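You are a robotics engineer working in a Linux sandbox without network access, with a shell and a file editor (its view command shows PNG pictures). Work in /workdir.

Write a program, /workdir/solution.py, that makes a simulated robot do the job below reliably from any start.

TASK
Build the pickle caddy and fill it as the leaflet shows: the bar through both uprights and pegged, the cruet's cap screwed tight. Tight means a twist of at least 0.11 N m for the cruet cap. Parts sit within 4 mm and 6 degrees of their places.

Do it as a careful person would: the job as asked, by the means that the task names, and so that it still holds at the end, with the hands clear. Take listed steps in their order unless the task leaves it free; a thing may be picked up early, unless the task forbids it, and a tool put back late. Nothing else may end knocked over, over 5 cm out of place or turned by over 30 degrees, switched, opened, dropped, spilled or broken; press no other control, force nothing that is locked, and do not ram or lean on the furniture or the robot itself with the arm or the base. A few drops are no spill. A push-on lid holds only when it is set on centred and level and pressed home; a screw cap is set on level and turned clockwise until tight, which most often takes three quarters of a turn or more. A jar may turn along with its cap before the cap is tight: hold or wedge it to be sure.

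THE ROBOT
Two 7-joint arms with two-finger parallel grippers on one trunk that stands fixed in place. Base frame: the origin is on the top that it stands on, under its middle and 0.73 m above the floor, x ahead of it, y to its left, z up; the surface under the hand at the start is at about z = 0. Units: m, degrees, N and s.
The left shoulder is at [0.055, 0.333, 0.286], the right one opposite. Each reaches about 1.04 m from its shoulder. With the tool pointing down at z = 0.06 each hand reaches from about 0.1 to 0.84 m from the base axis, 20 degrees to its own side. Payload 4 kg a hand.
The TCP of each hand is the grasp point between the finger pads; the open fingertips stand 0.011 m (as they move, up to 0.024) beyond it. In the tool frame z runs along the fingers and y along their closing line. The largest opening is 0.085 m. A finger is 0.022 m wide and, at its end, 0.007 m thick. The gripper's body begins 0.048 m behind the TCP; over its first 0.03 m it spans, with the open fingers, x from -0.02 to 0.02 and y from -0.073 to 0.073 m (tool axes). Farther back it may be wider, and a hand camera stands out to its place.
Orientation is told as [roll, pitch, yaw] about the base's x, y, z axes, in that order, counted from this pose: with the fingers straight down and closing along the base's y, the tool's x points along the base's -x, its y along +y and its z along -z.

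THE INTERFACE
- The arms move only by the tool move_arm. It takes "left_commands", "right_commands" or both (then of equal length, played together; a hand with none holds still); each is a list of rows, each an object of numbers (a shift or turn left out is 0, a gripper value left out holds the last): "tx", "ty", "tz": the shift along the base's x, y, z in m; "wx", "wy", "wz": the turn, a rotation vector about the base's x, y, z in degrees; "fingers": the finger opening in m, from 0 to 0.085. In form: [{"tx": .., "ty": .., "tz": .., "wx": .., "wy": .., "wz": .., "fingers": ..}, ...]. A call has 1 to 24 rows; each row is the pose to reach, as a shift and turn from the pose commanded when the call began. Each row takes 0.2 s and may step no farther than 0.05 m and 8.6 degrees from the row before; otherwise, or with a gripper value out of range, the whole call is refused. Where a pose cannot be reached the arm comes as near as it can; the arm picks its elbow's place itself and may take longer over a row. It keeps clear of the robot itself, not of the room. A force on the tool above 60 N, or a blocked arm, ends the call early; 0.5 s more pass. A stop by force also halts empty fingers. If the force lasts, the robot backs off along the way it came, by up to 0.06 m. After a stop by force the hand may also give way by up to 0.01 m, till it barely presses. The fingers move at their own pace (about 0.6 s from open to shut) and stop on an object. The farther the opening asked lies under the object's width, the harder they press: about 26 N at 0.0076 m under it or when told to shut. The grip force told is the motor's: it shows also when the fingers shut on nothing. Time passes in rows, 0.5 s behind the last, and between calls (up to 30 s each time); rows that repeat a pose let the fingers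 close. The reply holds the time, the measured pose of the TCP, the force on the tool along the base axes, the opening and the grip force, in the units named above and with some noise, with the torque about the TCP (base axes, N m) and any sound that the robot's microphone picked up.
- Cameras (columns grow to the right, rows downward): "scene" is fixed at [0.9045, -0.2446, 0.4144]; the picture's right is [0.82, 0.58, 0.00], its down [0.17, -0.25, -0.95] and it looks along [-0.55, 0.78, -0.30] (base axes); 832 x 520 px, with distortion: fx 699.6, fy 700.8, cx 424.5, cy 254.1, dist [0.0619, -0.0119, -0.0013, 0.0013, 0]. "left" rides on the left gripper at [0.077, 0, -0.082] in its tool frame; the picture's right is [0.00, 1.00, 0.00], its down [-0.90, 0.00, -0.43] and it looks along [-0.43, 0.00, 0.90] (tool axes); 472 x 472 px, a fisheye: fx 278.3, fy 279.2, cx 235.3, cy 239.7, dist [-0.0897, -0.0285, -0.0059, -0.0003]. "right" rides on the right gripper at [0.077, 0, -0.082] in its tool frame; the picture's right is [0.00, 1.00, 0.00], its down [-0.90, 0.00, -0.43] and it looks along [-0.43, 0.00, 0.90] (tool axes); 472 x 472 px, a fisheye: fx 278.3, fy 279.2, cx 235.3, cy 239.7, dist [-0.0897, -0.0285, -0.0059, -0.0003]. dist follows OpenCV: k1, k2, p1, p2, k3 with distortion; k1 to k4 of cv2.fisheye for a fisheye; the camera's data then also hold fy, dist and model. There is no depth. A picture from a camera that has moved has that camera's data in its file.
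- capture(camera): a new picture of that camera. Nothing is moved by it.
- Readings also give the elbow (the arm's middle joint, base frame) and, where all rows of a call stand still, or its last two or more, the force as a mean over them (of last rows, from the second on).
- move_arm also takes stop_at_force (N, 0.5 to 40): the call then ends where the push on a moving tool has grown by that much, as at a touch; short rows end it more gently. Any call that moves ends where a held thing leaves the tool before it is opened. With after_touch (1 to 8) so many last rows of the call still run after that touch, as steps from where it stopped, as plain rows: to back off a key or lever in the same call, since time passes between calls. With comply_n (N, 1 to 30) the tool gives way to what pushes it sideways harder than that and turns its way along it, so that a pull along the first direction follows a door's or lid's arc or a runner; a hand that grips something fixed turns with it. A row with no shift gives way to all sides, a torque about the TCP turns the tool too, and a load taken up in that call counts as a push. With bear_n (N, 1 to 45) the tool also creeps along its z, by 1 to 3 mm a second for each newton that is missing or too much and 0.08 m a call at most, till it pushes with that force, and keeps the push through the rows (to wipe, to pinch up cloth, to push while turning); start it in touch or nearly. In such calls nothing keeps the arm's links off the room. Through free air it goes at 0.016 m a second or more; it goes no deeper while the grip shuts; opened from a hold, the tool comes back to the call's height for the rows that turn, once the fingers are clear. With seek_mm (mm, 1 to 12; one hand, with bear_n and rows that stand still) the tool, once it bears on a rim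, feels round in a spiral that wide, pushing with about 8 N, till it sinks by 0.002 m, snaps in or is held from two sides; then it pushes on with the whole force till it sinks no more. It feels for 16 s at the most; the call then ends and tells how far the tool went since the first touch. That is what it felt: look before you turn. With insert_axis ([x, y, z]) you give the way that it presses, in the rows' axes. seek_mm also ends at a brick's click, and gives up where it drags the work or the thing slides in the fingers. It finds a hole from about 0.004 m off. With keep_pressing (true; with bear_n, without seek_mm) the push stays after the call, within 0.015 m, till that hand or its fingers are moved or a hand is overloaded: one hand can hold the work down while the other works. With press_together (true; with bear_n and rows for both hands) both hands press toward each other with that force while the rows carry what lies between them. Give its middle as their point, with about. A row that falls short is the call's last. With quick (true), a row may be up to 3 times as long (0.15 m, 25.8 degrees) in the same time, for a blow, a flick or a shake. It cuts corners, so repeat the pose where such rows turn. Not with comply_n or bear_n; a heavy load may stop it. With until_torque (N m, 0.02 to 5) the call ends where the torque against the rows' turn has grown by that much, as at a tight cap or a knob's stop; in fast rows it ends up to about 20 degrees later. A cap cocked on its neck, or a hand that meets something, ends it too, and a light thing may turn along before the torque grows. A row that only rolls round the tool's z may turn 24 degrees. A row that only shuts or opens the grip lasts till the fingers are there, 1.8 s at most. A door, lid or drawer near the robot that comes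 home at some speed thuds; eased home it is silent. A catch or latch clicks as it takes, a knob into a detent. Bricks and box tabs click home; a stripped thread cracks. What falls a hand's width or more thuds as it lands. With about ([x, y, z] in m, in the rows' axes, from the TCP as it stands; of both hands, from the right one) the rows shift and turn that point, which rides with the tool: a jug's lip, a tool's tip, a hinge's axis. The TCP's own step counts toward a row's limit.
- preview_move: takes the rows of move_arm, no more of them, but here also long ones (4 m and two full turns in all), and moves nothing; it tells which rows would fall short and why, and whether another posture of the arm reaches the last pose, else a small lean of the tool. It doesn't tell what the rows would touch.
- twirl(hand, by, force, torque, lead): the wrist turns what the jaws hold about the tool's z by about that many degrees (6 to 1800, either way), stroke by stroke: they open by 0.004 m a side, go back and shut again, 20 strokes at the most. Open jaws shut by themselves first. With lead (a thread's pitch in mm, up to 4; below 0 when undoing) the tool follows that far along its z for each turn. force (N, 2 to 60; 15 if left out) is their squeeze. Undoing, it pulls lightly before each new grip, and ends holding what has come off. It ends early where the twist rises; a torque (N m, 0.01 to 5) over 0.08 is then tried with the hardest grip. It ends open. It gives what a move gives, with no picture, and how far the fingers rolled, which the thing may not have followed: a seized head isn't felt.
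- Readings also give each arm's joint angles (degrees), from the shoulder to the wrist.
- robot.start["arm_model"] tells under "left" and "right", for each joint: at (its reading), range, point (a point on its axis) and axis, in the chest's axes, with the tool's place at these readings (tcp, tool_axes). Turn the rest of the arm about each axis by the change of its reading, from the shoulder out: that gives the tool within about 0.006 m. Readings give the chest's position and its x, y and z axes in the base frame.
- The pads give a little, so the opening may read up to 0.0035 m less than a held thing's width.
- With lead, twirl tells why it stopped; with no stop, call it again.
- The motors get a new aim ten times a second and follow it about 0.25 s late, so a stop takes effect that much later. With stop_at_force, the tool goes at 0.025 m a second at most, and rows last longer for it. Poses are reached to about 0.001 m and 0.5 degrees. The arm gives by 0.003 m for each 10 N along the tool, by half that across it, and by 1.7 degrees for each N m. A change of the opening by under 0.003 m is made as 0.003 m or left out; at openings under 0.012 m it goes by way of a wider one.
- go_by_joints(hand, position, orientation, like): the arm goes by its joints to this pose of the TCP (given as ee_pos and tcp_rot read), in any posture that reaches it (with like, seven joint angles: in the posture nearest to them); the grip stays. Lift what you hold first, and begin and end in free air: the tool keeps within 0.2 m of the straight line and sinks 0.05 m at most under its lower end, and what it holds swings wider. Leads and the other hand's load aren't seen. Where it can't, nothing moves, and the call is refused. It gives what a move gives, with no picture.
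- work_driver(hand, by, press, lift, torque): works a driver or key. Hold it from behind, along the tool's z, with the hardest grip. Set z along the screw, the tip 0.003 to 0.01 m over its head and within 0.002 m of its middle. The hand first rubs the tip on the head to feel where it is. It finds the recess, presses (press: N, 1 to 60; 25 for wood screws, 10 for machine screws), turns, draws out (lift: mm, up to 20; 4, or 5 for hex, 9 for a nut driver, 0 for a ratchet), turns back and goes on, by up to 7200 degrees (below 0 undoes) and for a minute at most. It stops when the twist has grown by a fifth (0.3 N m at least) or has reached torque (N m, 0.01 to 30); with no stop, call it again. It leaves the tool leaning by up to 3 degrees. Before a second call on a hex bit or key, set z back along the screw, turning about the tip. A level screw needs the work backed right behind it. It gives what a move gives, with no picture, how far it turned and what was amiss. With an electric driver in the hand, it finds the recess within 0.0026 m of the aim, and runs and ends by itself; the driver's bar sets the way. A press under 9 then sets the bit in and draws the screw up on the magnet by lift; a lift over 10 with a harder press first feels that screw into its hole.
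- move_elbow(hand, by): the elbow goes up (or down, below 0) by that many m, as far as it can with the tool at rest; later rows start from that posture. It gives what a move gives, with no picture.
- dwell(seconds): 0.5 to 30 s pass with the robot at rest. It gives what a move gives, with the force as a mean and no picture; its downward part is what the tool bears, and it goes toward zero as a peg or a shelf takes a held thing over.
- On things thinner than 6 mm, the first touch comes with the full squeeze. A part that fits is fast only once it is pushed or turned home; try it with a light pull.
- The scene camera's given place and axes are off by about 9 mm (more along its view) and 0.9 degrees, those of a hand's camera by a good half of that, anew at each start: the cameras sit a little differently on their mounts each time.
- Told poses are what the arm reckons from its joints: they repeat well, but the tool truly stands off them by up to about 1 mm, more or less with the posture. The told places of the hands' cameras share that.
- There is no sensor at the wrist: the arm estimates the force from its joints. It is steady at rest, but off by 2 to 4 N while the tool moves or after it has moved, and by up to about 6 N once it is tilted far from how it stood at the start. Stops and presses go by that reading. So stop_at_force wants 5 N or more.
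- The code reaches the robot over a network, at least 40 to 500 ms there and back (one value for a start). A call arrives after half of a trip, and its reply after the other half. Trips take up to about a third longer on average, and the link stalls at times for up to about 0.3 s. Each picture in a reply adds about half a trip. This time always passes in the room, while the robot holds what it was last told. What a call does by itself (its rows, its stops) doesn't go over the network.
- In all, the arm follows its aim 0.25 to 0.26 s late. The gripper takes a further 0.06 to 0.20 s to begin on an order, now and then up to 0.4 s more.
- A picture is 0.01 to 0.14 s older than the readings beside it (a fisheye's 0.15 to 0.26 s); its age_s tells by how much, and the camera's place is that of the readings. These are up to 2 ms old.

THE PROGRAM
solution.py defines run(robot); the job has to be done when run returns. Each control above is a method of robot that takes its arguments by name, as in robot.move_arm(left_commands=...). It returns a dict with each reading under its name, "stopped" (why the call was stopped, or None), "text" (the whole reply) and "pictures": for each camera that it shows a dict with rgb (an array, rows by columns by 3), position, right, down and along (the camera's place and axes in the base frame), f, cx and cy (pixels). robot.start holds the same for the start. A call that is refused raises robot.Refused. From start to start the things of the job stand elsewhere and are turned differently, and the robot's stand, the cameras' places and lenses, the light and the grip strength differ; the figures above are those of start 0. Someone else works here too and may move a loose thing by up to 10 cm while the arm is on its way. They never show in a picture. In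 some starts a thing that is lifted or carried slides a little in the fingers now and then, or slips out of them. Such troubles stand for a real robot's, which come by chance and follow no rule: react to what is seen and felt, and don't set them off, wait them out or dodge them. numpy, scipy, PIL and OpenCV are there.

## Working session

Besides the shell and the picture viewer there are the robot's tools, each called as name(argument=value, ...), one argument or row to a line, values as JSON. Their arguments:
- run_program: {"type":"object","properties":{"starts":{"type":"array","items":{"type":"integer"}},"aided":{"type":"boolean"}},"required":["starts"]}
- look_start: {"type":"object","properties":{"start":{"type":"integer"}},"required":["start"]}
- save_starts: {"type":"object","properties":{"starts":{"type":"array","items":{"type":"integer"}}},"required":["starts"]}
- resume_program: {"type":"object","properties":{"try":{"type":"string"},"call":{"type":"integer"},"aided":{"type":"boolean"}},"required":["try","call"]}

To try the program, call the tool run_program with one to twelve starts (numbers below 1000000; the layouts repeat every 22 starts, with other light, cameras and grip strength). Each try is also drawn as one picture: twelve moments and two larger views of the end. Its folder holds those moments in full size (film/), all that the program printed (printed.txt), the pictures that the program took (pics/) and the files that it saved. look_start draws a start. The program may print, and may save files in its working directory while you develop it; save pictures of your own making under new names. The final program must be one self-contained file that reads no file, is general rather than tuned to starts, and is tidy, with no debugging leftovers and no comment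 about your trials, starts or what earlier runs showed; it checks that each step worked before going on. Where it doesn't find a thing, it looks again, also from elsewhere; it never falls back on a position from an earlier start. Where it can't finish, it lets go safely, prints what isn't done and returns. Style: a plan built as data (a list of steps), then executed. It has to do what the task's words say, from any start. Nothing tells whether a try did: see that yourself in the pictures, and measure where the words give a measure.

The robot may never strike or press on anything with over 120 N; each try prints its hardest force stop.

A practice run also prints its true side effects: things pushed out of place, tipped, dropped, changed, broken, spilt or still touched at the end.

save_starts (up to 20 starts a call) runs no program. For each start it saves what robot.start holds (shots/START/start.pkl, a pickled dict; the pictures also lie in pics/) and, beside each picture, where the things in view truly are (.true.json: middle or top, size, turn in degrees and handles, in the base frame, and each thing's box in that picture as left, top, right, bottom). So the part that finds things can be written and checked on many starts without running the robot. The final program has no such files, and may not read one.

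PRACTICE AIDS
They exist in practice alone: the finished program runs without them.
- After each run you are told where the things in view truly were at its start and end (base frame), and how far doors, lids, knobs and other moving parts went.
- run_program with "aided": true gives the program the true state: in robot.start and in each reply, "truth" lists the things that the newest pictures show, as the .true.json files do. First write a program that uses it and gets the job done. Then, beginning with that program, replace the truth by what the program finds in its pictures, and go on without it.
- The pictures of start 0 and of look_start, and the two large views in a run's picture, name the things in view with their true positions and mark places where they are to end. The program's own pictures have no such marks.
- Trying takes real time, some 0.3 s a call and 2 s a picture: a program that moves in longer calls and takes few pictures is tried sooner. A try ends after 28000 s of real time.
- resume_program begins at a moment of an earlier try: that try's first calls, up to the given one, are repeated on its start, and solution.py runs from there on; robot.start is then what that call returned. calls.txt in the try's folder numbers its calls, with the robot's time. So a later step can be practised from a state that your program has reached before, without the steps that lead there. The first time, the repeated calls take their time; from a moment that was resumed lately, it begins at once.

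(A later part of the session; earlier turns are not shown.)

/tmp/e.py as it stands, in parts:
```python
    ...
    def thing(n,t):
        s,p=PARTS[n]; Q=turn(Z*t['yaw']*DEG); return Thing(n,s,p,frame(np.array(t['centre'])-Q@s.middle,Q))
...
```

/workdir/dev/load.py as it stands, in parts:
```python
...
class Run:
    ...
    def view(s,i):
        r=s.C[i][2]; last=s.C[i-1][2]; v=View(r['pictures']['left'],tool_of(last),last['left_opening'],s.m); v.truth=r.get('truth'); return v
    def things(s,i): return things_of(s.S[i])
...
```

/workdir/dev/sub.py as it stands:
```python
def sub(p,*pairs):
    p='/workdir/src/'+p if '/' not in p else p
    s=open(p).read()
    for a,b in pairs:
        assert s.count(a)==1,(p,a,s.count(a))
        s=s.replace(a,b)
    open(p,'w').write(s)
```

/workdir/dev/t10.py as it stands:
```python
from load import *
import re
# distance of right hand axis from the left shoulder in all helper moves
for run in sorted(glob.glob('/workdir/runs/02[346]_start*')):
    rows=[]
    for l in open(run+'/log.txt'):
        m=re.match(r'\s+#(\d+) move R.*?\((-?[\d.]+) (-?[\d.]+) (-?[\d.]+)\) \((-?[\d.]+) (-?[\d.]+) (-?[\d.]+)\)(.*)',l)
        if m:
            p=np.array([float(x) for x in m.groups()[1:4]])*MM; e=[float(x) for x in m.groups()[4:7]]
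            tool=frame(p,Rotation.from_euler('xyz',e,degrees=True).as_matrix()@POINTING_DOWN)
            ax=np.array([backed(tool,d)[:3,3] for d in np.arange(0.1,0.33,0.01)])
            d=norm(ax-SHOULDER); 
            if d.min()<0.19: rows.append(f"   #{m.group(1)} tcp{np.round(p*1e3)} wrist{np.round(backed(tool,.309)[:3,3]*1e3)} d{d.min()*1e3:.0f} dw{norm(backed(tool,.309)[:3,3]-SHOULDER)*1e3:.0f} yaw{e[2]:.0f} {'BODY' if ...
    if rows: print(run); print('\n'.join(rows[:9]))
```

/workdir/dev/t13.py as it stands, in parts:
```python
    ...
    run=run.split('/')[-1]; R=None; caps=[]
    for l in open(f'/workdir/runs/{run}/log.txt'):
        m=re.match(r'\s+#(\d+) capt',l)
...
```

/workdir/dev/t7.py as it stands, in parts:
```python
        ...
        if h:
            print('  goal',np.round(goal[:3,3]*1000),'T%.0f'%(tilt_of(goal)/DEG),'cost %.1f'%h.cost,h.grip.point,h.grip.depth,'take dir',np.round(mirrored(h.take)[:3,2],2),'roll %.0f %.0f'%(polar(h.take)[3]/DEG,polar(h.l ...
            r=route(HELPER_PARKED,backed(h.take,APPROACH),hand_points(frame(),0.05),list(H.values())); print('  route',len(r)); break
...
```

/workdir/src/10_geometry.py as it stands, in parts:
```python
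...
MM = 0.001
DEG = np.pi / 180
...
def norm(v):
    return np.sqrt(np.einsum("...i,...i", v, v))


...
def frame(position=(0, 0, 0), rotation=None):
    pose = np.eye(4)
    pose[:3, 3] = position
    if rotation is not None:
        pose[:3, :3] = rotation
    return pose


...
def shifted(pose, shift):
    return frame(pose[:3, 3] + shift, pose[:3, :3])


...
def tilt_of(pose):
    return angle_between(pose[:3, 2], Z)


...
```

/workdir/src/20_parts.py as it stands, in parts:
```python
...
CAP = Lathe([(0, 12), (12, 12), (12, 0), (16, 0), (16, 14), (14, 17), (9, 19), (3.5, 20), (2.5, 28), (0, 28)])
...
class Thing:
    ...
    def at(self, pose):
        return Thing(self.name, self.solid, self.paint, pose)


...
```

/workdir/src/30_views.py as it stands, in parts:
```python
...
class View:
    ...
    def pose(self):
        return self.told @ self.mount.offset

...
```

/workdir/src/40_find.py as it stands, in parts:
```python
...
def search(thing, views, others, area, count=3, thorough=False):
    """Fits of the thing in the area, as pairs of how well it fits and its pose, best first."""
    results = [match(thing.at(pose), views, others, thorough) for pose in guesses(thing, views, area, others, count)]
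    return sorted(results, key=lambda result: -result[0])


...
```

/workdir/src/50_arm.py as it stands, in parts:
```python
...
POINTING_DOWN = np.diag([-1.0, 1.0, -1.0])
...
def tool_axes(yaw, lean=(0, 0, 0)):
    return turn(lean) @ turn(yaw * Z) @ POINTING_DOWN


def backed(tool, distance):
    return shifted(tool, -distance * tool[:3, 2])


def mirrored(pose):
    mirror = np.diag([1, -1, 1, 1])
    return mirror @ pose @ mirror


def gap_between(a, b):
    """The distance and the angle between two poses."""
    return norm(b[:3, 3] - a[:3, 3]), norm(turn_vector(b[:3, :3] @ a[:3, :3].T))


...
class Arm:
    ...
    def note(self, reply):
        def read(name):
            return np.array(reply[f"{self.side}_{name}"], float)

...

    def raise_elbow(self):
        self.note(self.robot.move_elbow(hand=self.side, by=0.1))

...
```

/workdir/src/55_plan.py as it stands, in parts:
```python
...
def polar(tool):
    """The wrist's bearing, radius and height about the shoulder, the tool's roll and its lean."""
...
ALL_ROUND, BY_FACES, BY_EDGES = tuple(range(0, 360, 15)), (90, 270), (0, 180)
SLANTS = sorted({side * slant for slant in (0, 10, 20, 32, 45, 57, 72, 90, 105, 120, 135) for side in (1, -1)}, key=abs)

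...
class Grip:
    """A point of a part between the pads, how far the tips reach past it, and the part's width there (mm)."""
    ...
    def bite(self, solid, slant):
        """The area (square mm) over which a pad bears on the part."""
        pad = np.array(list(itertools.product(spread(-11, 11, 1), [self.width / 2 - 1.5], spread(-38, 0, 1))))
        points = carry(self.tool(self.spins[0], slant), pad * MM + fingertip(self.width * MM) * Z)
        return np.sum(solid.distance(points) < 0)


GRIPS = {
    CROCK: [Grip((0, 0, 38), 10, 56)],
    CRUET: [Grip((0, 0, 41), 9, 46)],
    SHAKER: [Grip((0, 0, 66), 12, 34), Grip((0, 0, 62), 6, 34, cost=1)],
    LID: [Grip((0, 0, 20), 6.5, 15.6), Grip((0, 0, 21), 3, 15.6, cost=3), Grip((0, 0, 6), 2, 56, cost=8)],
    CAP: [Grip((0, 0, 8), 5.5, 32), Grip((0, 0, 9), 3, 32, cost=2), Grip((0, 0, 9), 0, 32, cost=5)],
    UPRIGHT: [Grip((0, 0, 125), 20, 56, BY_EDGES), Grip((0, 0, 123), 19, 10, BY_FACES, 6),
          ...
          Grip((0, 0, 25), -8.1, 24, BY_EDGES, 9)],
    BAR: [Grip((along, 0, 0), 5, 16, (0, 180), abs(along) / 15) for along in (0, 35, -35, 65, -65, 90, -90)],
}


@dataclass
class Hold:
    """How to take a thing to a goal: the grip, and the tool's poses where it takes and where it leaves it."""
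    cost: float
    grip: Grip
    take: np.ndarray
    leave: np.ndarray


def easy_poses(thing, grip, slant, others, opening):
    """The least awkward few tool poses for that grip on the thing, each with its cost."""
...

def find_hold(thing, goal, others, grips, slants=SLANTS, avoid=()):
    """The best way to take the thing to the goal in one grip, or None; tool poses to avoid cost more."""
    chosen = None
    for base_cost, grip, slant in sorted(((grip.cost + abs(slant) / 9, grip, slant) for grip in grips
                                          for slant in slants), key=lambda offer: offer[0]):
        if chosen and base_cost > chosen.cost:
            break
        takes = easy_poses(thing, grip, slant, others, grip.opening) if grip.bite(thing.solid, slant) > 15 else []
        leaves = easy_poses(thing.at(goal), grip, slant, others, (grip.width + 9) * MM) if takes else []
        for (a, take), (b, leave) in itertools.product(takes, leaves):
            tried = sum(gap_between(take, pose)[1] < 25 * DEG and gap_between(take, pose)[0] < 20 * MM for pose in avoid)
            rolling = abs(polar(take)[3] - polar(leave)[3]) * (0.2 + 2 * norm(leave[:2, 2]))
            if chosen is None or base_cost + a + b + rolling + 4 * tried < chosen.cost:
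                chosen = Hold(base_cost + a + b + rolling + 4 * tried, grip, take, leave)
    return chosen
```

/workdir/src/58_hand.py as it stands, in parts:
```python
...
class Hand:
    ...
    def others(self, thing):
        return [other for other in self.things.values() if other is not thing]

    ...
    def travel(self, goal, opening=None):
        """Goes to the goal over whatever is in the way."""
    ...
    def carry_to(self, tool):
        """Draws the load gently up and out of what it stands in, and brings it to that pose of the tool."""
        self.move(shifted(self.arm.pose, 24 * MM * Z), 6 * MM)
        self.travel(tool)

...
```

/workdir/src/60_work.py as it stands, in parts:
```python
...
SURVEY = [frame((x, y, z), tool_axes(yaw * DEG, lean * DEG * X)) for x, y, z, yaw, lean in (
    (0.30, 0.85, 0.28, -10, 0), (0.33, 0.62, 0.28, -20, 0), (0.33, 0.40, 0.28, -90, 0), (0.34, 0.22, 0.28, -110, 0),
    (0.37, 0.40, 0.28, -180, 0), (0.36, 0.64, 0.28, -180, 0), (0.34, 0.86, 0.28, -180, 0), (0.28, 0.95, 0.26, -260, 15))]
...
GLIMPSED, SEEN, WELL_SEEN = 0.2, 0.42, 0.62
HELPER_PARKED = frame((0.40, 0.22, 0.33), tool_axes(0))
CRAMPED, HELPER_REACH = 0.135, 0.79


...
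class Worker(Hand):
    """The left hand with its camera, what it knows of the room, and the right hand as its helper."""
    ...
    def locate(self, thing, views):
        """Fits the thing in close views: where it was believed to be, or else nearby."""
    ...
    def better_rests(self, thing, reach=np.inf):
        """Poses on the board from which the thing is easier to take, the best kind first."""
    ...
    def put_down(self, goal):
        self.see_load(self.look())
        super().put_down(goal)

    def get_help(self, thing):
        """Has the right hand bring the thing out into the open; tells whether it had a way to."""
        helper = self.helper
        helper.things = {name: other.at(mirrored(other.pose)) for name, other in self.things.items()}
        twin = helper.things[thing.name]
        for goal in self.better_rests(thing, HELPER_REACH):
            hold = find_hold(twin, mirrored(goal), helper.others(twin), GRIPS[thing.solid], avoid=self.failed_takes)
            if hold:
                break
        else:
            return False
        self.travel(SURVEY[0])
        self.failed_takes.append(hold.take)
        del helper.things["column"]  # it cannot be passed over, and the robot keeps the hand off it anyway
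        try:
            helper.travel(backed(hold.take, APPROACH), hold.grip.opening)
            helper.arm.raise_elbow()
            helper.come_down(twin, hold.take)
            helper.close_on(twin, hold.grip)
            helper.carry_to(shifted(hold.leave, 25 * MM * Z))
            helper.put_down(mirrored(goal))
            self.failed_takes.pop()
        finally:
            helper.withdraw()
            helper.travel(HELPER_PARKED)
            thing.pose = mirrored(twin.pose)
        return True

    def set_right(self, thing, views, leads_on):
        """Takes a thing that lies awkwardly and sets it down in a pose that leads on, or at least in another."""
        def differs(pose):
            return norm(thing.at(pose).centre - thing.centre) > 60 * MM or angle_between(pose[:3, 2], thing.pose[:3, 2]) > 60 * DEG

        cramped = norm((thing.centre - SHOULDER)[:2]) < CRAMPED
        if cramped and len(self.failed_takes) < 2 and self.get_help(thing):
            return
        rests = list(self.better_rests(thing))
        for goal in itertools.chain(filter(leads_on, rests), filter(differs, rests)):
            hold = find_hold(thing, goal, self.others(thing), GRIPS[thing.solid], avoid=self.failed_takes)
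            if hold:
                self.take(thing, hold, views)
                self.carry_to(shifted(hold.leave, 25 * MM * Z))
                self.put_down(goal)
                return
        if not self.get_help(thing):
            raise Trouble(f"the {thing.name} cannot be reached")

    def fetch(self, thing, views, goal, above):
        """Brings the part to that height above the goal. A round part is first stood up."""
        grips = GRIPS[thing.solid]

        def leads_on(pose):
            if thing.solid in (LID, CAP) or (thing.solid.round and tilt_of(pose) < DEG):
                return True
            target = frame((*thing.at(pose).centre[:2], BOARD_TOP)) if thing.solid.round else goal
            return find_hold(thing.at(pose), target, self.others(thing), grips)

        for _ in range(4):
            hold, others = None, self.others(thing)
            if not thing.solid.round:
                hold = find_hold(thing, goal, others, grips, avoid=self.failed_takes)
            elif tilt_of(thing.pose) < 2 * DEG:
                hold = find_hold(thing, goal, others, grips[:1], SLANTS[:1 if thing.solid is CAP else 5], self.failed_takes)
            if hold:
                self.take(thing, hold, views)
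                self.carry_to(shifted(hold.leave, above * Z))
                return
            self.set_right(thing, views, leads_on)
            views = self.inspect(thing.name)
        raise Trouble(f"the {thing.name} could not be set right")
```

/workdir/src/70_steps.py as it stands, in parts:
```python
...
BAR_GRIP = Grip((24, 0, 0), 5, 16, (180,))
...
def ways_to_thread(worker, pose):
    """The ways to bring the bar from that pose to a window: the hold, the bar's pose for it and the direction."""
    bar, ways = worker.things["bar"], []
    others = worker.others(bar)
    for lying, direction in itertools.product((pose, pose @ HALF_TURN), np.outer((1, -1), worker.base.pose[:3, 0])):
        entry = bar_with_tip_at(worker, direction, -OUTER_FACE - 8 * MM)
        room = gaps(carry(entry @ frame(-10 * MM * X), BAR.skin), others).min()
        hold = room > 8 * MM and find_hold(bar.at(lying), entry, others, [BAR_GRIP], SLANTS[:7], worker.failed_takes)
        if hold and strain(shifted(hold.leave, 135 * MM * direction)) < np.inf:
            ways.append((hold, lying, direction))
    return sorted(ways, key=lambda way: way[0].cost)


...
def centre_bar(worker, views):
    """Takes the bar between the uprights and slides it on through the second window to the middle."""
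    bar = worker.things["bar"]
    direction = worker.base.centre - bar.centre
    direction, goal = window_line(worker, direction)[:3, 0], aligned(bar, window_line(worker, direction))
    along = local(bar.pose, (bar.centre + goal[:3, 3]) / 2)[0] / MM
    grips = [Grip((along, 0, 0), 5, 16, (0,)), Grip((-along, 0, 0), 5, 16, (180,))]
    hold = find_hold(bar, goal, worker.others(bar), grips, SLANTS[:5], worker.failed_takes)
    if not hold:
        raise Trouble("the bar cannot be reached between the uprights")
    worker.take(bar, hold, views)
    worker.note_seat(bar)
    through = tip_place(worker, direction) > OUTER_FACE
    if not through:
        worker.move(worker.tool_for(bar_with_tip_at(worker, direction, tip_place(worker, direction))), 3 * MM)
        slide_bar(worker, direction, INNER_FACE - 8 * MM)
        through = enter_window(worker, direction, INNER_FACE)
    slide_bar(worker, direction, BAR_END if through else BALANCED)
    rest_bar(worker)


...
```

```bash
cd /workdir/dev && export OMP_NUM_THREADS=1 OPENBLAS_NUM_THREADS=1; cat > t14.py <<'E'
import pickle,glob,numpy as np
for p in sorted(glob.glob('/workdir/shots/*/start.pkl'),key=lambda p:int(p.split('/')[-2])):
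    s=pickle.load(open(p,'rb'))
    print(p.split('/')[-2],np.round(s['left_ee_pos'],2),np.round(s['left_joint angles']),'|',np.round(s['right_ee_pos'],2),np.round(s['right_tcp_rot']),np.round(s['right_joint angles']))
m=s['arm_model']
for side in m:
    print(side,m[side] if not isinstance(m[side],dict) else '\n'.join(f'{k}: {v}' for k,v in m[side].items()))
E
python3 t14.py; grep -h "^  #1 \|^  #2 " ../runs/027_start*/log.txt | grep " R " | cut -c1-200
```

```text
0 [0.21 0.78 0.29] [ -58.   24.   21.   80.   -9.   77. -101.] | [0.45 0.09 0.27] [0. 0. 0.] [ 49.  38.   4.  58.  -3.  84. 135.]
1 [0.06 0.68 0.31] [-81.   6.  10. 100.  -1.  74. -89.] | [0.38 0.03 0.34] [ 0. -0.  0.] [ 49.  23.   1.  71.  -0.  86. 131.]
2 [0.07 0.81 0.26] [-77.  25.  19.  84.  -8.  72. -83.] | [0.38 0.03 0.26] [ 0.  0. -0.] [ 48.  25.  -1.  83.   0.  72. 131.]
3 [0.21 0.78 0.27] [-56.  25.  26.  83. -11.  74. -98.] | [0.37 0.07 0.28] [0. 0. 0.] [ 52.  28.   0.  74.  -0.  78. 128.]
4 [0.17 0.66 0.36] [ -49.    5.   26.   92.   -2.   83. -105.] | [0.38 0.   0.32] [ 0. -0.  0.] [ 47.  21.   1.  78.  -0.  81. 134.]
5 [0.07 0.81 0.3 ] [-63.  26.  40.  78. -17.  82. -76.] | [0.37 0.05 0.27] [ 0.  0. -0.] [ 50.  27.   0.  79.  -0.  74. 130.]
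6 [0.38 0.5  0.35] [  -2.    6.   30.   92.   -3.   82. -147.] | [0.38 0.01 0.35] [ 0.  0. -0.] [ 48.  21.   2.  74.  -1.  86. 134.]
7 [0.2  0.78 0.3 ] [ -66.   23.   10.   79.   -4.   78. -104.] | [0.37 0.07 0.28] [0. 0. 0.] [ 52.  28.   0.  75.  -0.  77. 128.]
8 [0.21 0.78 0.3 ] [ -62.   23.   16.   79.   -6.   79. -102.] | [0.45 0.08 0.29] [0. 0. 0.] [ 48.  37.   4.  56.  -3.  87. 135.]
9 [0.37 0.5  0.33] [   0.    7.   34.   96.   -4.   78. -146.] | [0.37 0.04 0.35] [ 0.  0. -0.] [ 53.  24.   5.  69.  -2.  87. 132.]
10 [0.37 0.51 0.34] [   1.    6.   35.   94.   -4.   81. -145.] | [0.38 0.03 0.28] [ 0. -0. -0.] [ 49.  24.   0.  79.   0.  76. 131.]
11 [0.21 0.78 0.26] [-57.  26.  23.  84. -10.  72. -99.] | [ 0.5  -0.34  0.24] [0. 0. 0.] [-43.  40. -74.  91.  39.  79. 145.]
12 [0.42 0.43 0.33] [   8.    8.   28.   94.   -4.   79. -159.] | [0.37 0.03 0.34] [0. 0. 0.] [ 48.  23.   0.  72.   0.  85. 132.]
13 [0.21 0.78 0.27] [ -64.   24.   13.   83.   -6.   74. -103.] | [ 0.5  -0.34  0.24] [ 0.  0. -0.] [-40.  36. -65.  91.  33.  75. 150.]
14 [0.17 0.66 0.33] [ -55.    6.   19.   97.   -2.   77. -106.] | [0.37 0.05 0.36] [ 0. -0. -0.] [ 50.  25.   0.  66.  -0.  90. 130.]
15 [0.17 0.66 0.36] [ -53.    5.   21.   91.   -2.   84. -106.] | [0.37 0.06 0.26] [ 0.  0. -0.] [ 52.  28.   1.  78.  -0.  74. 129.]
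16 [0.21 0.78 0.3 ] [-47.  26.  40.  79. -17.  81. -93.] | [0.45 0.08 0.28] [0. 0. 0.] [ 48.  38.   4.  58.  -2.  84. 135.]
17 [0.21 0.78 0.29] [ -61.   24.   17.   80.   -7.   77. -102.] | [0.37 0.07 0.37] [0. 0. 0.] [ 53.  27.   1.  60.  -0.  93. 128.]
18 [0.21 0.78 0.26] [ -58.   25.   21.   84.   -9.   72. -100.] | [0.38 0.02 0.36] [0. 0. 0.] [ 48.  22.   0.  70.  -0.  88. 133.]
19 [0.45 0.6  0.28] [ -21.   24.   22.   81.   -9.   76. -137.] | [0.37 0.06 0.34] [ 0.  0. -0.] [ 52.  26.   2.  66.  -1.  88. 130.]
20 [0.17 0.66 0.35] [ -53.    5.   22.   94.   -2.   81. -105.] | [0.37 0.04 0.32] [0. 0. 0.] [ 52.  24.   5.  73.  -2.  82. 132.]
21 [0.41 0.47 0.3 ] [  10.   12.   40.   96.   -8.   75. -149.] | [0.37 0.03 0.29] [-0.  0. -0.] [ 49.  24.   0.  78.  -0.  78. 131.]
left at: [10.18, 11.89, 39.77, 96.31, -7.84, 74.6, -148.89]
range: [[-175.0, 175.0], [-126.0, 126.0], [-175.0, 175.0], [2.0, 145.0], [-175.0, 175.0], [-117.0, 117.0], [-175.0, 175.0]]
point: [[0.06, 0.33, -0.1283], [0.0609, 0.3353, 0.0], [0.1047, 0.3339, 0.2059], [0.1505, 0.3207, 0.4109], [0.3257, 0.4189, 0.3549], [0.4133, 0.4715, 0.3268], [0.4134, 0.4714, 0.1594]]
axis: [[0.0, 0.0, -1.0], [0.1767, 0.9843, 0.0], [0.2028, -0.0364, 0.9785], [-0.4803, 0.8672, 0.1318], [0.8259, 0.4977, -0.2649], [-0.5161, 0.8566, 0.0003], [0.0004, 0.0006, -1.0]]
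slides: [False, False, False, False, False, False, False]
tcp: [0.4135, 0.4715, 0.0173]
tool_axes: [[-1.0, 0.0007, -0.0004], [0.0007, 1.0, 0.0006], [0.0004, 0.0006, -1.0]]
right at: [48.8, 24.11, 0.15, 77.97, -0.06, 78.0, 131.21]
range: [[-175.0, 175.0], [-126.0, 126.0], [-175.0, 175.0], [2.0, 145.0], [-175.0, 175.0], [-117.0, 117.0], [-175.0, 175.0]]
point: [[0.06, -0.33, -0.1283], [0.064, -0.3335, 0.0], [0.1255, -0.2731, 0.1921], [0.1773, -0.2042, 0.3841], [0.3072, -0.047, 0.3404], [0.3755, 0.0309, 0.3182], [0.3752, 0.0308, 0.1508]]
axis: [[0.0, 0.0, 1.0], [-0.7524, 0.6587, 0.0], [-0.2691, -0.3074, -0.9127], [-0.7508, 0.6605, -0.0011], [-0.6461, -0.734, 0.2094], [-0.7507, 0.6607, -0.0001], [0.001, 0.0012, 1.0]]
slides: [False, False, False, False, False, False, False]
tcp: [0.375, 0.0306, 0.0087]
tool_axes: [[-1.0, 0.0025, 0.001], [0.0025, 1.0, -0.0012], [-0.001, -0.0012, -1.0]]
  #1 move R 5  t2 (400.1 -219.5 330.5) (0.0 0.0 0.0) F(-2.8 0.8 -0.7) T(-0.12 -0.54 -0.04) op85.3 (22 7 5 95 -1 78 163) 
  #1 move R 6  t3 (400.0 -219.6 330.1) (0.0 0.0 0.0) F(0.8 -0.3 0.4) T(0.05 0.09 -0.01) op85.3 (22 7 5 95 -1 78 163) 
  #1 move R 7  t2 (399.9 -219.8 330.0) (0.1 0.1 0.1) F(0.3 1.6 0.3) T(-0.41 0.17 -0.06) op85.1 (21 7 4 95 -1 78 163) 
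  #1 move R 6  t3 (400.5 -218.9 329.3) (0.0 0.1 0.0) F(2.0 -0.1 -0.1) T(-0.09 0.23 0.07) op85.2 (23 7 6 95 -1 78 163) 
  #1 move R 6  t3 (400.4 -218.5 330.1) (0.0 0.0 0.0) F(-0.5 -1.5 0.1) T(0.38 -0.13 0.17) op85.3 (24 7 7 95 -1 78 163) 
  #1 move R 7  t3 (400.1 -219.6 329.6) (0.1 0.0 -0.1) F(0.7 2.1 0.2) T(-0.20 0.26 0.04) op85.1 (25 7 8 95 -1 78 163) 
  #1 move R 6  t3 (399.9 -219.1 330.3) (0.0 0.0 0.0) F(0.5 -0.8 1.3) T(0.08 -0.03 0.06) op85.2 (23 7 5 95 -1 78 163) 
  #1 move R 6  t3 (400.3 -219.9 330.2) (0.1 -0.1 -0.1) F(-0.1 1.3 -0.4) T(0.03 -0.11 -0.03) op85.2 (26 6 9 95 -1 78 164) 
  #1 move R 4  t2 (399.5 -220.4 330.1) (-0.1 -0.2 0.0) F(1.3 -0.1 -0.7) T(0.12 0.30 -0.02) op85.3 (82 17 85 97 -17 82 -176) 
  #1 move R 6  t3 (400.8 -219.3 330.0) (0.1 0.0 0.0) F(-0.6 0.1 -0.3) T(-0.15 0.20 0.03) op85.3 (24 7 7 95 -1 78 163) 
  #1 move R 4  t2 (399.4 -219.9 330.5) (-0.1 -0.1 0.0) F(-0.2 2.0 0.0) T(-0.30 -0.06 0.03) op85.1 (-21 11 -47 94 8 79 153) 
  #1 move R 6  t3 (400.3 -219.4 330.2) (0.0 0.0 0.0) F(1.7 0.5 0.3) T(-0.04 0.21 0.01) op85.1 (26 7 10 95 -1 78 164) 
```

```bash
cd /workdir/dev && export OMP_NUM_THREADS=1 OPENBLAS_NUM_THREADS=1; cat show.py; python3 show.py 027_start25 $(awk '/==== STEP cap/,/SET_RIGHT/' ../runs/027_start25/log.txt | grep capt | sed 's/[^0-9]//g' | paste -sd,) cap; python3 t10.py | head -70
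```

```text
"""show.py RUN CALL[,CALL..] [names] [box]: pictures with the believed outlines -> /tmp/a.png"""
from load import *
R=Run(sys.argv[1]); ims=[]; names=sys.argv[3].split(',') if len(sys.argv)>3 and sys.argv[3] else None; box=int(sys.argv[4]) if len(sys.argv)>4 else None
ids=[int(x) for x in sys.argv[2].split(',')]
for i in ids:
    i=min(R.caps,key=lambda c:abs(c-i)); v=R.view(i); T=R.after(i) if os.environ.get('AFTER') else R.things(i)
    ts=[T[n] for n in names if n in T] if names else [t for k,t in T.items() if k in PARTS]
    sc=max(1,round(470/box)) if box else (2 if len(ids)<2 else 1)
    ims.append(draw(v,ts,box=box,scale=sc))
while len(ims)>3 and len(ims)%3: ims.append(0*ims[0])
cv2.imwrite('/tmp/a.png',np.vstack([np.hstack(ims[k:k+3]) for k in range(0,len(ims),3)])[...,::-1])
/workdir/runs/024_start11
   #259 tcp[168. 336. 242.] wrist[181. 255. 539.] d130 dw293 yaw166 ARM
   #260 tcp[170. 335. 239.] wrist[181. 255. 537.] d131 dw292 yaw166 ARM
   #261 tcp[172. 328. 268.] wrist[183. 247. 566.] d147 dw320 yaw166 
   #262 tcp[172. 328. 280.] wrist[182. 247. 578.] d154 dw330 yaw166 
   #274 tcp[170. 335. 242.] wrist[180. 251. 539.] d131 dw294 yaw168 ARM
   #275 tcp[169. 335. 241.] wrist[181. 250. 538.] d131 dw294 yaw168 ARM
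   #276 tcp[171. 326. 270.] wrist[182. 241. 567.] d148 dw322 yaw168 
   #277 tcp[171. 327. 280.] wrist[182. 242. 577.] d153 dw330 yaw168 
   #289 tcp[169. 334. 242.] wrist[179. 248. 539.] d131 dw294 yaw168 ARM
/workdir/runs/024_start12
   #260 tcp[177. 330.  78.] wrist[281. 279. 365.] d188 dw246 yaw-119 
   #261 tcp[173. 330.  72.] wrist[277. 276. 357.] d187 dw240 yaw-119 
   #262 tcp[161. 336.  33.] wrist[264. 284. 320.] d188 dw217 yaw-119 
   #263 tcp[161. 336.  34.] wrist[264. 284. 320.] d188 dw218 yaw-119 
   #264 tcp[162. 336.  57.] wrist[264. 284. 343.] d180 dw223 yaw-119 
/workdir/runs/024_start18
   #272 tcp[170. 341.  85.] wrist[220. 266. 380.] d152 dw202 yaw166 
   #273 tcp[168. 343.  76.] wrist[218. 267. 372.] d151 dw195 yaw166 
   #274 tcp[162. 353.  38.] wrist[214. 279. 334.] d152 dw174 yaw166 
   #275 tcp[162. 352.  37.] wrist[214. 278. 333.] d153 dw175 yaw166 
   #276 tcp[163. 352.  62.] wrist[214. 278. 357.] d148 dw183 yaw166 
   #277 tcp[162. 352. 193.] wrist[214. 278. 489.] d124 dw264 yaw166 ARM
   #278 tcp[162. 352. 193.] wrist[214. 278. 488.] d124 dw263 yaw166 ARM
   #279 tcp[162. 352. 193.] wrist[214. 278. 488.] d124 dw263 yaw166 ARM
   #280 tcp[162. 352. 193.] wrist[214. 278. 488.] d124 dw263 yaw166 ARM
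/workdir/runs/024_start3
   #280 tcp[173. 343.  82.] wrist[226. 340. 387.] d151 dw199 yaw176 
   #281 tcp[166. 351.  79.] wrist[219. 345. 383.] d146 dw191 yaw174 
   #282 tcp[163. 352.  68.] wrist[216. 347. 372.] d145 dw183 yaw174 
   #283 tcp[157. 353.  37.] wrist[211. 347. 341.] d145 dw166 yaw174 BODY
   #284 tcp[158. 353.  39.] wrist[211. 347. 343.] d144 dw166 yaw174 
   #285 tcp[157. 353.  37.] wrist[211. 347. 341.] d145 dw166 yaw174 
   #286 tcp[163. 352.  66.] wrist[216. 345. 370.] d145 dw182 yaw174 
   #287 tcp[162. 351. 232.] wrist[215. 344. 536.] d133 dw297 yaw174 SHORT
   #299 tcp[172. 344.  81.] wrist[223. 339. 385.] d150 dw196 yaw174 
/workdir/runs/024_start7
   #269 tcp[164. 296.  77.] wrist[217. 289. 382.] d149 dw193 yaw173 
   #270 tcp[163. 297.  70.] wrist[217. 289. 374.] d150 dw189 yaw173 
   #271 tcp[155. 297.  29.] wrist[208. 292. 333.] d148 dw165 yaw173 
   #272 tcp[156. 298.  29.] wrist[208. 291. 333.] d148 dw165 yaw172 
   #273 tcp[156. 298.  53.] wrist[208. 291. 357.] d144 dw174 yaw172 
   #274 tcp[156. 298. 154.] wrist[208. 293. 459.] d127 dw234 yaw172 ARM
   #275 tcp[156. 298. 159.] wrist[208. 292. 464.] d126 dw238 yaw172 ARM
   #276 tcp[156. 298. 159.] wrist[208. 292. 464.] d126 dw238 yaw172 ARM
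   #277 tcp[156. 298. 160.] wrist[208. 292. 464.] d126 dw238 yaw172 ARM
/workdir/runs/026_start11
   #280 tcp[169. 333.  87.] wrist[175. 241. 382.] d132 dw179 yaw165 
   #282 tcp[168. 337.  76.] wrist[175. 247. 372.] d131 dw171 yaw164 
   #283 tcp[168. 337.  75.] wrist[175. 247. 371.] d131 dw170 yaw164 BODY
   #284 tcp[168. 329. 104.] wrist[174. 239. 400.] d129 dw190 yaw164 
   #285 tcp[168. 329. 140.] wrist[175. 239. 436.] d125 dw214 yaw164 ARM
   #297 tcp[169. 335.  87.] wrist[175. 254. 385.] d128 dw175 yaw168 
   #299 tcp[168. 338.  77.] wrist[177. 254. 374.] d130 dw170 yaw169 
   #300 tcp[168. 339.  73.] wrist[176. 256. 371.] d129 dw167 yaw168 BODY
   #301 tcp[169. 332. 103.] wrist[177. 248. 400.] d129 dw187 yaw169 
/workdir/runs/026_start20
   #270 tcp[184. 367.  53.] wrist[267. 303. 344.] d188 dw222 yaw-38 
/workdir/runs/026_start7
   #259 tcp[164. 298.  79.] wrist[216. 304. 383.] d146 dw190 yaw-175 
   #261 tcp[162. 298.  68.] wrist[216. 301. 372.] d148 dw186 yaw-175 
   #262 tcp[155. 299.  30.] wrist[208. 304. 334.] d146 dw163 yaw-175 
   #263 tcp[156. 299.  30.] wrist[209. 304. 335.] d146 dw164 yaw-175 
   #264 tcp[156. 299.  54.] wrist[209. 304. 358.] d143 dw172 yaw-175 
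```

View /tmp/a.png

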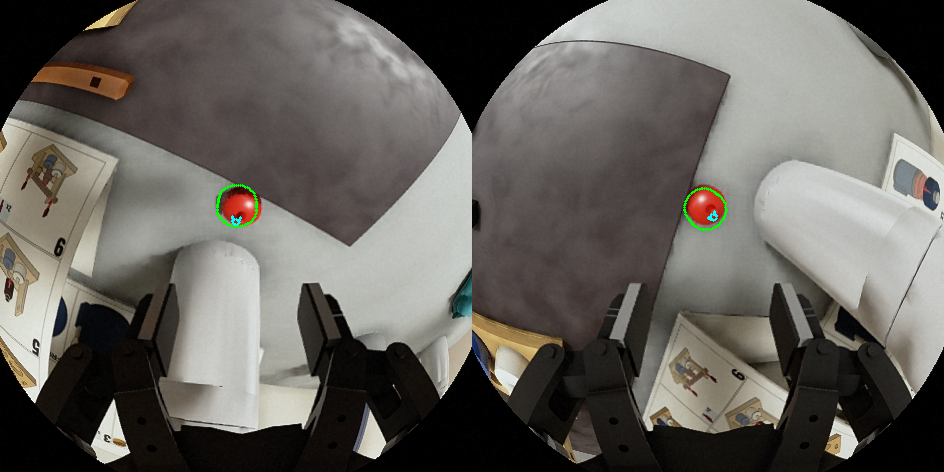

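```bash
cd /workdir/dev && export OMP_NUM_THREADS=1 OPENBLAS_NUM_THREADS=1; cat sub.py; python3 - <<'E'
from sub import sub
sub('55_plan.py',
("for slant in (0, 10, 20, 32, 45, 57, 72, 90, 105, 120, 135) for side in (1, -1)}, key=abs)",
 "for slant in (0, 10, 15, 20, 32, 45, 57, 72, 90, 105, 120, 135) for side in (1, -1)})"),
("Grip((0, 0, 9), 0, 32, cost=5)],","Grip((0, 0, 9), 0, 32, cost=5),\n          Grip((0, 0, 24), 3, 6.5, cost=22)],"),
("def find_hold(thing, goal, others, grips, slants=SLANTS, avoid=()):","def find_hold(thing, goal, others, grips, avoid=(), most_slant=180):"),
("""    for base_cost, grip, slant in sorted(((grip.cost + abs(slant) / 9, grip, slant) for grip in grips
                                          for slant in slants), key=lambda offer: offer[0]):
""","""    offers = [(grip.cost + abs(slant) / 9, grip, slant) for grip in grips for slant in SLANTS if abs(slant) <= most_slant]
    for base_cost, grip, slant in sorted(offers, key=lambda offer: offer[0]):
"""))
sub('60_work.py',
("grips[:1], SLANTS[:1 if thing.solid is CAP else 5], self.failed_takes)","grips[:1], self.failed_takes, 0 if thing.solid is CAP else 20)"),
("GRIPS[thing.solid], avoid=self.failed_takes)\n            if hold:\n                break","GRIPS[thing.solid], self.failed_takes)\n            if hold:\n                break"),
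("GRIPS[thing.solid], avoid=self.failed_takes)","GRIPS[thing.solid], self.failed_takes)"),
("grips, avoid=self.failed_takes)","grips, self.failed_takes)"))
sub('70_steps.py',
("[BAR_GRIP], SLANTS[:7], worker.failed_takes)","[BAR_GRIP], worker.failed_takes, 32)"),
("grips, SLANTS[:5], worker.failed_takes)","grips, worker.failed_takes, 20)"))
E
grep -n SLANTS ../src/*.py; time python3 t11.py 027_start25 027_start33 026_start11 026_start7 024_start3 024_start12 024_start18; grep -h -A12 '"cruet cap"' ../shots/3/pics/*left*.true.json | head -30
```

```text
def sub(p,*pairs):
    p='/workdir/src/'+p if '/' not in p else p
    s=open(p).read()
    for a,b in pairs:
        assert s.count(a)==1,(p,a,s.count(a))
        s=s.replace(a,b)
    open(p,'w').write(s)
../src/55_plan.py:121:SLANTS = sorted({side * slant for slant in (0, 10, 15, 20, 32, 45, 57, 72, 90, 105, 120, 135) for side in (1, -1)})
../src/55_plan.py:194:    offers = [(grip.cost + abs(slant) / 9, grip, slant) for grip in grips for slant in SLANTS if abs(slant) <= most_slant]
Still running in the background as job /tmp/bash_jobs.1000/77a807fbd121 (pid 8437).
```

```bash
cat /tmp/bash_jobs.1000/77a807fbd121/stdout; kill -- -$(cat /tmp/bash_jobs.1000/77a807fbd121/pid); ps aux --sort=-%cpu | head -5
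```

```text
def sub(p,*pairs):
    p='/workdir/src/'+p if '/' not in p else p
    s=open(p).read()
    for a,b in pairs:
        assert s.count(a)==1,(p,a,s.count(a))
        s=s.replace(a,b)
    open(p,'w').write(s)
../src/55_plan.py:121:SLANTS = sorted({side * slant for slant in (0, 10, 15, 20, 32, 45, 57, 72, 90, 105, 120, 135) for side in (1, -1)})
../src/55_plan.py:194:    offers = [(grip.cost + abs(slant) / 9, grip, slant) for grip in grips for slant in SLANTS if abs(slant) <= most_slant]
USER       PID %CPU %MEM    VSZ   RSS TTY      STAT START   TIME COMMAND
agent     8442 99.4  0.0      0     0 ?        Zl   17:55   9:43 [python3.13] <defunct>
root      6570  1.0  0.0      0     0 ?        I    13:44   2:43 [kdamond.0]
root         1  0.5  0.3  67960 14380 ?        S<Ll 05:00   4:40 /process_api --firecracker-init --addr 0.0.0.0:2024 --max-ws-buffer-size 32768 --block-local-connections --log-vsock-port 5002 --control-vsock-port 5001 --listen-vsock-port 2024 --tcp-readiness-only --auth-required
```

```bash
cd /workdir/dev && export OMP_NUM_THREADS=1 OPENBLAS_NUM_THREADS=1; python3 - <<'E'
from sub import sub
s=open('/workdir/src/55_plan.py').read()
k=s.index('def find_hold')
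s=s[:k]+'''def find_hold(thing, goals, others, grips, avoid=(), most_slant=180):
    """The best way to take the thing, in one grip, to the first of the goals that it can be taken to; or None."""
    @functools.cache
    def takes(grip, slant):
        """Tool poses that are like one to avoid cost more."""
        def tried(tool):
            return sum(shift < 20 * MM and angle < 25 * DEG for shift, angle in (gap_between(tool, pose) for pose in avoid))

        found = easy_poses(thing, grip, slant, others, grip.opening) if grip.bite(thing.solid, slant) > 15 else []
        return [(cost + 4 * tried(tool), tool) for cost, tool in found]

    offers = [(grip.cost + abs(slant) / 9, grip, slant) for grip in grips for slant in SLANTS if abs(slant) <= most_slant]
    for goal in goals:
        chosen = None
        for base_cost, grip, slant in sorted(offers, key=lambda offer: offer[0]):
            if chosen and base_cost > chosen.cost:
                break
            leaves = takes(grip, slant) and easy_poses(thing.at(goal), grip, slant, others, (grip.width + 9) * MM)
            for (a, take), (b, leave) in itertools.product(takes(grip, slant), leaves):
                rolling = abs(polar(take)[3] - polar(leave)[3]) * (0.2 + 2 * norm(leave[:2, 2]))
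                if chosen is None or base_cost + a + b + rolling < chosen.cost:
                    chosen = Hold(base_cost + a + b + rolling, grip, take, leave, goal)
        if chosen:
            return chosen
    return None
'''
open('/workdir/src/55_plan.py','w').write(s)
sub('55_plan.py',
("    leave: np.ndarray\n","    leave: np.ndarray\n    goal: np.ndarray\n"),
(",\n          Grip((0, 0, 24), 3, 6.5, cost=22)],","],"),
("for along in (0, 35, -35, 65, -65, 90, -90)],\n}\n","for along in (0, 35, -35, 65, -65, 90, -90)],\n}\nMAKESHIFT_GRIPS = {CAP: [Grip((0, 0, 24), 3, 6.5)]}\n"))
sub('60_work.py',
("""        for goal in self.better_rests(thing, HELPER_REACH):
            hold = find_hold(twin, mirrored(goal), helper.others(twin), GRIPS[thing.solid], self.failed_takes)
            if hold:
                break
        else:
            return False
        self.travel(SURVEY[0])
""","""        goals = map(mirrored, self.better_rests(thing, HELPER_REACH))
        hold = find_hold(twin, goals, helper.others(twin), GRIPS[thing.solid], self.failed_takes)
        if not hold:
            return False
        self.travel(SURVEY[0])
        helper.arm.take_posture(HELPER_PARKED, HELPER_POSTURE)
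"""),
("helper.put_down(mirrored(goal))","helper.put_down(hold.goal)"),
("""        rests = list(self.better_rests(thing))
        for goal in itertools.chain(filter(leads_on, rests), filter(differs, rests)):
            hold = find_hold(thing, goal, self.others(thing), GRIPS[thing.solid], self.failed_takes)
            if hold:
                self.take(thing, hold, views)
                self.carry_to(shifted(hold.leave, 25 * MM * Z))
                self.put_down(goal)
                return
""","""        rests = list(self.better_rests(thing))
        for grips in (GRIPS, MAKESHIFT_GRIPS):
            goals = itertools.chain(filter(leads_on, rests), filter(differs, rests))
            hold = thing.solid in grips and find_hold(thing, goals, self.others(thing), grips[thing.solid], self.failed_takes)
            if hold:
                self.take(thing, hold, views)
                self.carry_to(shifted(hold.leave, 25 * MM * Z))
                self.put_down(hold.goal)
                return
"""),
("find_hold(thing.at(pose), target,","find_hold(thing.at(pose), [target],"),
("find_hold(thing, goal, others, grips, self","find_hold(thing, [goal], others, grips, self"),
("find_hold(thing, goal, others, grips[:1]","find_hold(thing, [goal], others, grips[:1]"),
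("HELPER_PARKED = frame((0.40, 0.22, 0.33), tool_axes(0))\n","HELPER_PARKED = frame((0.40, 0.22, 0.33), tool_axes(0))\nHELPER_POSTURE = [18, 7, 0, 95, 0, 78, 162]\n"))
sub('70_steps.py',("find_hold(bar.at(lying), entry,","find_hold(bar.at(lying), [entry],"),("find_hold(bar, goal,","find_hold(bar, [goal],"))
sub('50_arm.py',("""    def raise_elbow(self):""","""    def take_posture(self, pose, joints):
        \"\"\"Goes to the pose by the joints, in the posture nearest to these angles.\"\"\"
        angles = Rotation.from_matrix(pose[:3, :3] @ POINTING_DOWN).as_euler("xyz", degrees=True)
        position, orientation = np.split(self.signs * np.r_[pose[:3, 3], angles], 2)
        self.note(self.robot.go_by_joints(hand=self.side, position=position.tolist(), orientation=orientation.tolist(),
                                          like=joints))

    def raise_elbow(self):"""))
E
cat > t11.py <<'E'
from load import *
import re
for run in sys.argv[1:]:
    R=Run(run); log=open(glob.glob(f'/workdir/runs/{run}/log.txt')[0]).read()
    k=log.index('SET_RIGHT cap'); call=int(re.search(r'#(\d+)',log[k:]).group(1))
    i=min([c for c in R.caps if c>call] or [R.caps[-1]]); i0=max(c for c in R.caps if c<call)
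    T=R.things(i0); m=re.findall(r'LOCATE.* cap \((.*?)\) T([\d.]+)',log[:k])[-1]
    cap=T['cap']; V=[R.view(c) for c in R.caps if c<call][-2:]
    w=Worker.__new__(Worker); w.things=T; w.failed_takes=[]; w.seats={}; w.load=None
    w.locate(cap,V)
    print(run,m,np.round(cap.centre*1e3),round(tilt_of(cap.pose)/DEG),'axis',np.round(cap.pose[:3,2],2),flush=True)
    H={n:o.at(mirrored(o.pose)) for n,o in T.items()}; twin=H['cap']; others=[o for o in H.values() if o is not twin]
    def tell(name,hold,t0,f=lambda p:p):
        if not hold: return print('  ',name,'none','%.1fs'%(time.time()-t0),flush=True)
        t=f(hold.take); print('  ',name,'cost %.1f'%hold.cost,hold.grip.point,hold.grip.depth,'tcp',np.round(t[:3,3]*1e3),'wrist',np.round(backed(t,.309)[:3,3]*1e3),'roll %.0f'%(polar(hold.take)[3]/DEG),'goal tilt',round(tilt_of(hold.goal)/DEG),'%.1fs'%(time.time()-t0),flush=True)
    t0=time.time(); tell('helper',find_hold(twin,map(mirrored,w.better_rests(cap,HELPER_REACH)),others,GRIPS[CAP]),t0,mirrored)
    t0=time.time(); tell('left',find_hold(cap,w.better_rests(cap),w.others(cap),GRIPS[CAP]),t0)
    t0=time.time(); tell('spout',find_hold(cap,w.better_rests(cap),w.others(cap),MAKESHIFT_GRIPS[CAP]),t0)
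E
time timeout 500 python3 t11.py 027_start25 027_start33 026_start11 026_start7 024_start3 024_start12 024_start18
```

```text
027_start25 ('152.1 352.2 14.0', '0.0') [152. 352.  14.] 0 axis [-0.  0.  1.]
   helper cost 11.7 (0, 0, 9) 3 tcp [157. 352.  29.] wrist [237. 348. 327.] roll -78 goal tilt 0 2.2s
   left none 1.7s
   spout none 0.8s
027_start33 ('163.8 354.7 19.8', '40.7') [164. 355.  20.] 41 axis [-0.65 -0.02  0.76]
   helper cost 22.4 (0, 0, 9) 3 tcp [172. 349.  35.] wrist [248. 255. 320.] roll -85 goal tilt 25 2.9s
   left none 3.0s
   spout none 1.6s
026_start11 ('163.8 355.1 19.9', '41.6') [164. 355.  21.] 40 axis [-0.64 -0.01  0.76]
   helper cost 21.7 (0, 0, 9) 3 tcp [173. 351.  36.] wrist [258. 292. 327.] roll -81 goal tilt 25 2.4s
   left cost 21.0 (0, 0, 9) 0 tcp [179. 362.  36.] wrist [332. 447. 291.] roll 12 goal tilt 25 2.3s
   spout none 1.0s
026_start7 ('152.2 298.0 14.0', '0.0') [152. 298.  14.] 0 axis [-0.  0.  1.]
   helper cost 10.0 (0, 0, 9) 3 tcp [158. 298.  29.] wrist [237. 304. 327.] roll -70 goal tilt 0 1.8s
   left none 1.6s
   spout none 0.7s
024_start3 ('152.9 352.9 14.0', '0.0') [153. 353.  14.] 0 axis [-0.  0.  1.]
   helper cost 11.1 (0, 0, 9) 3 tcp [158. 352.  29.] wrist [238. 344. 327.] roll -81 goal tilt 0 1.5s
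   left cost 15.9 (0, 0, 9) 0 tcp [165. 355.  29.] wrist [327. 380. 291.] roll 1 goal tilt 0 1.7s
   spout none 0.8s
024_start12 ('154.8 344.2 12.7', '131.8') [155. 344.  13.] 132 axis [ 0.1   0.74 -0.67]
   helper cost 26.7 (0, 0, 8) 5.5 tcp [160. 337.  34.] wrist [264. 285. 320.] roll -10 goal tilt 90 1.4s
   left cost 25.2 (0, 0, 9) 3 tcp [161. 353.  31.] wrist [269. 539. 253.] roll -32 goal tilt 38 1.7s
   spout none 0.9s
024_start18 ('155.4 357.9 19.2', '33.7') [155. 358.  19.] 34 axis [-0.55 -0.02  0.83]
   helper cost 18.5 (0, 0, 9) 0 tcp [160. 348.  36.] wrist [189. 217. 315.] roll -104 goal tilt 0 1.6s
   left cost 20.3 (0, 0, 9) 3 tcp [171. 356.  31.] wrist [362. 325. 272.] roll 1 goal tilt 25 1.5s
   spout none 0.7s
real	0m46.228s
user	0m45.053s
sys	0m1.174s
```

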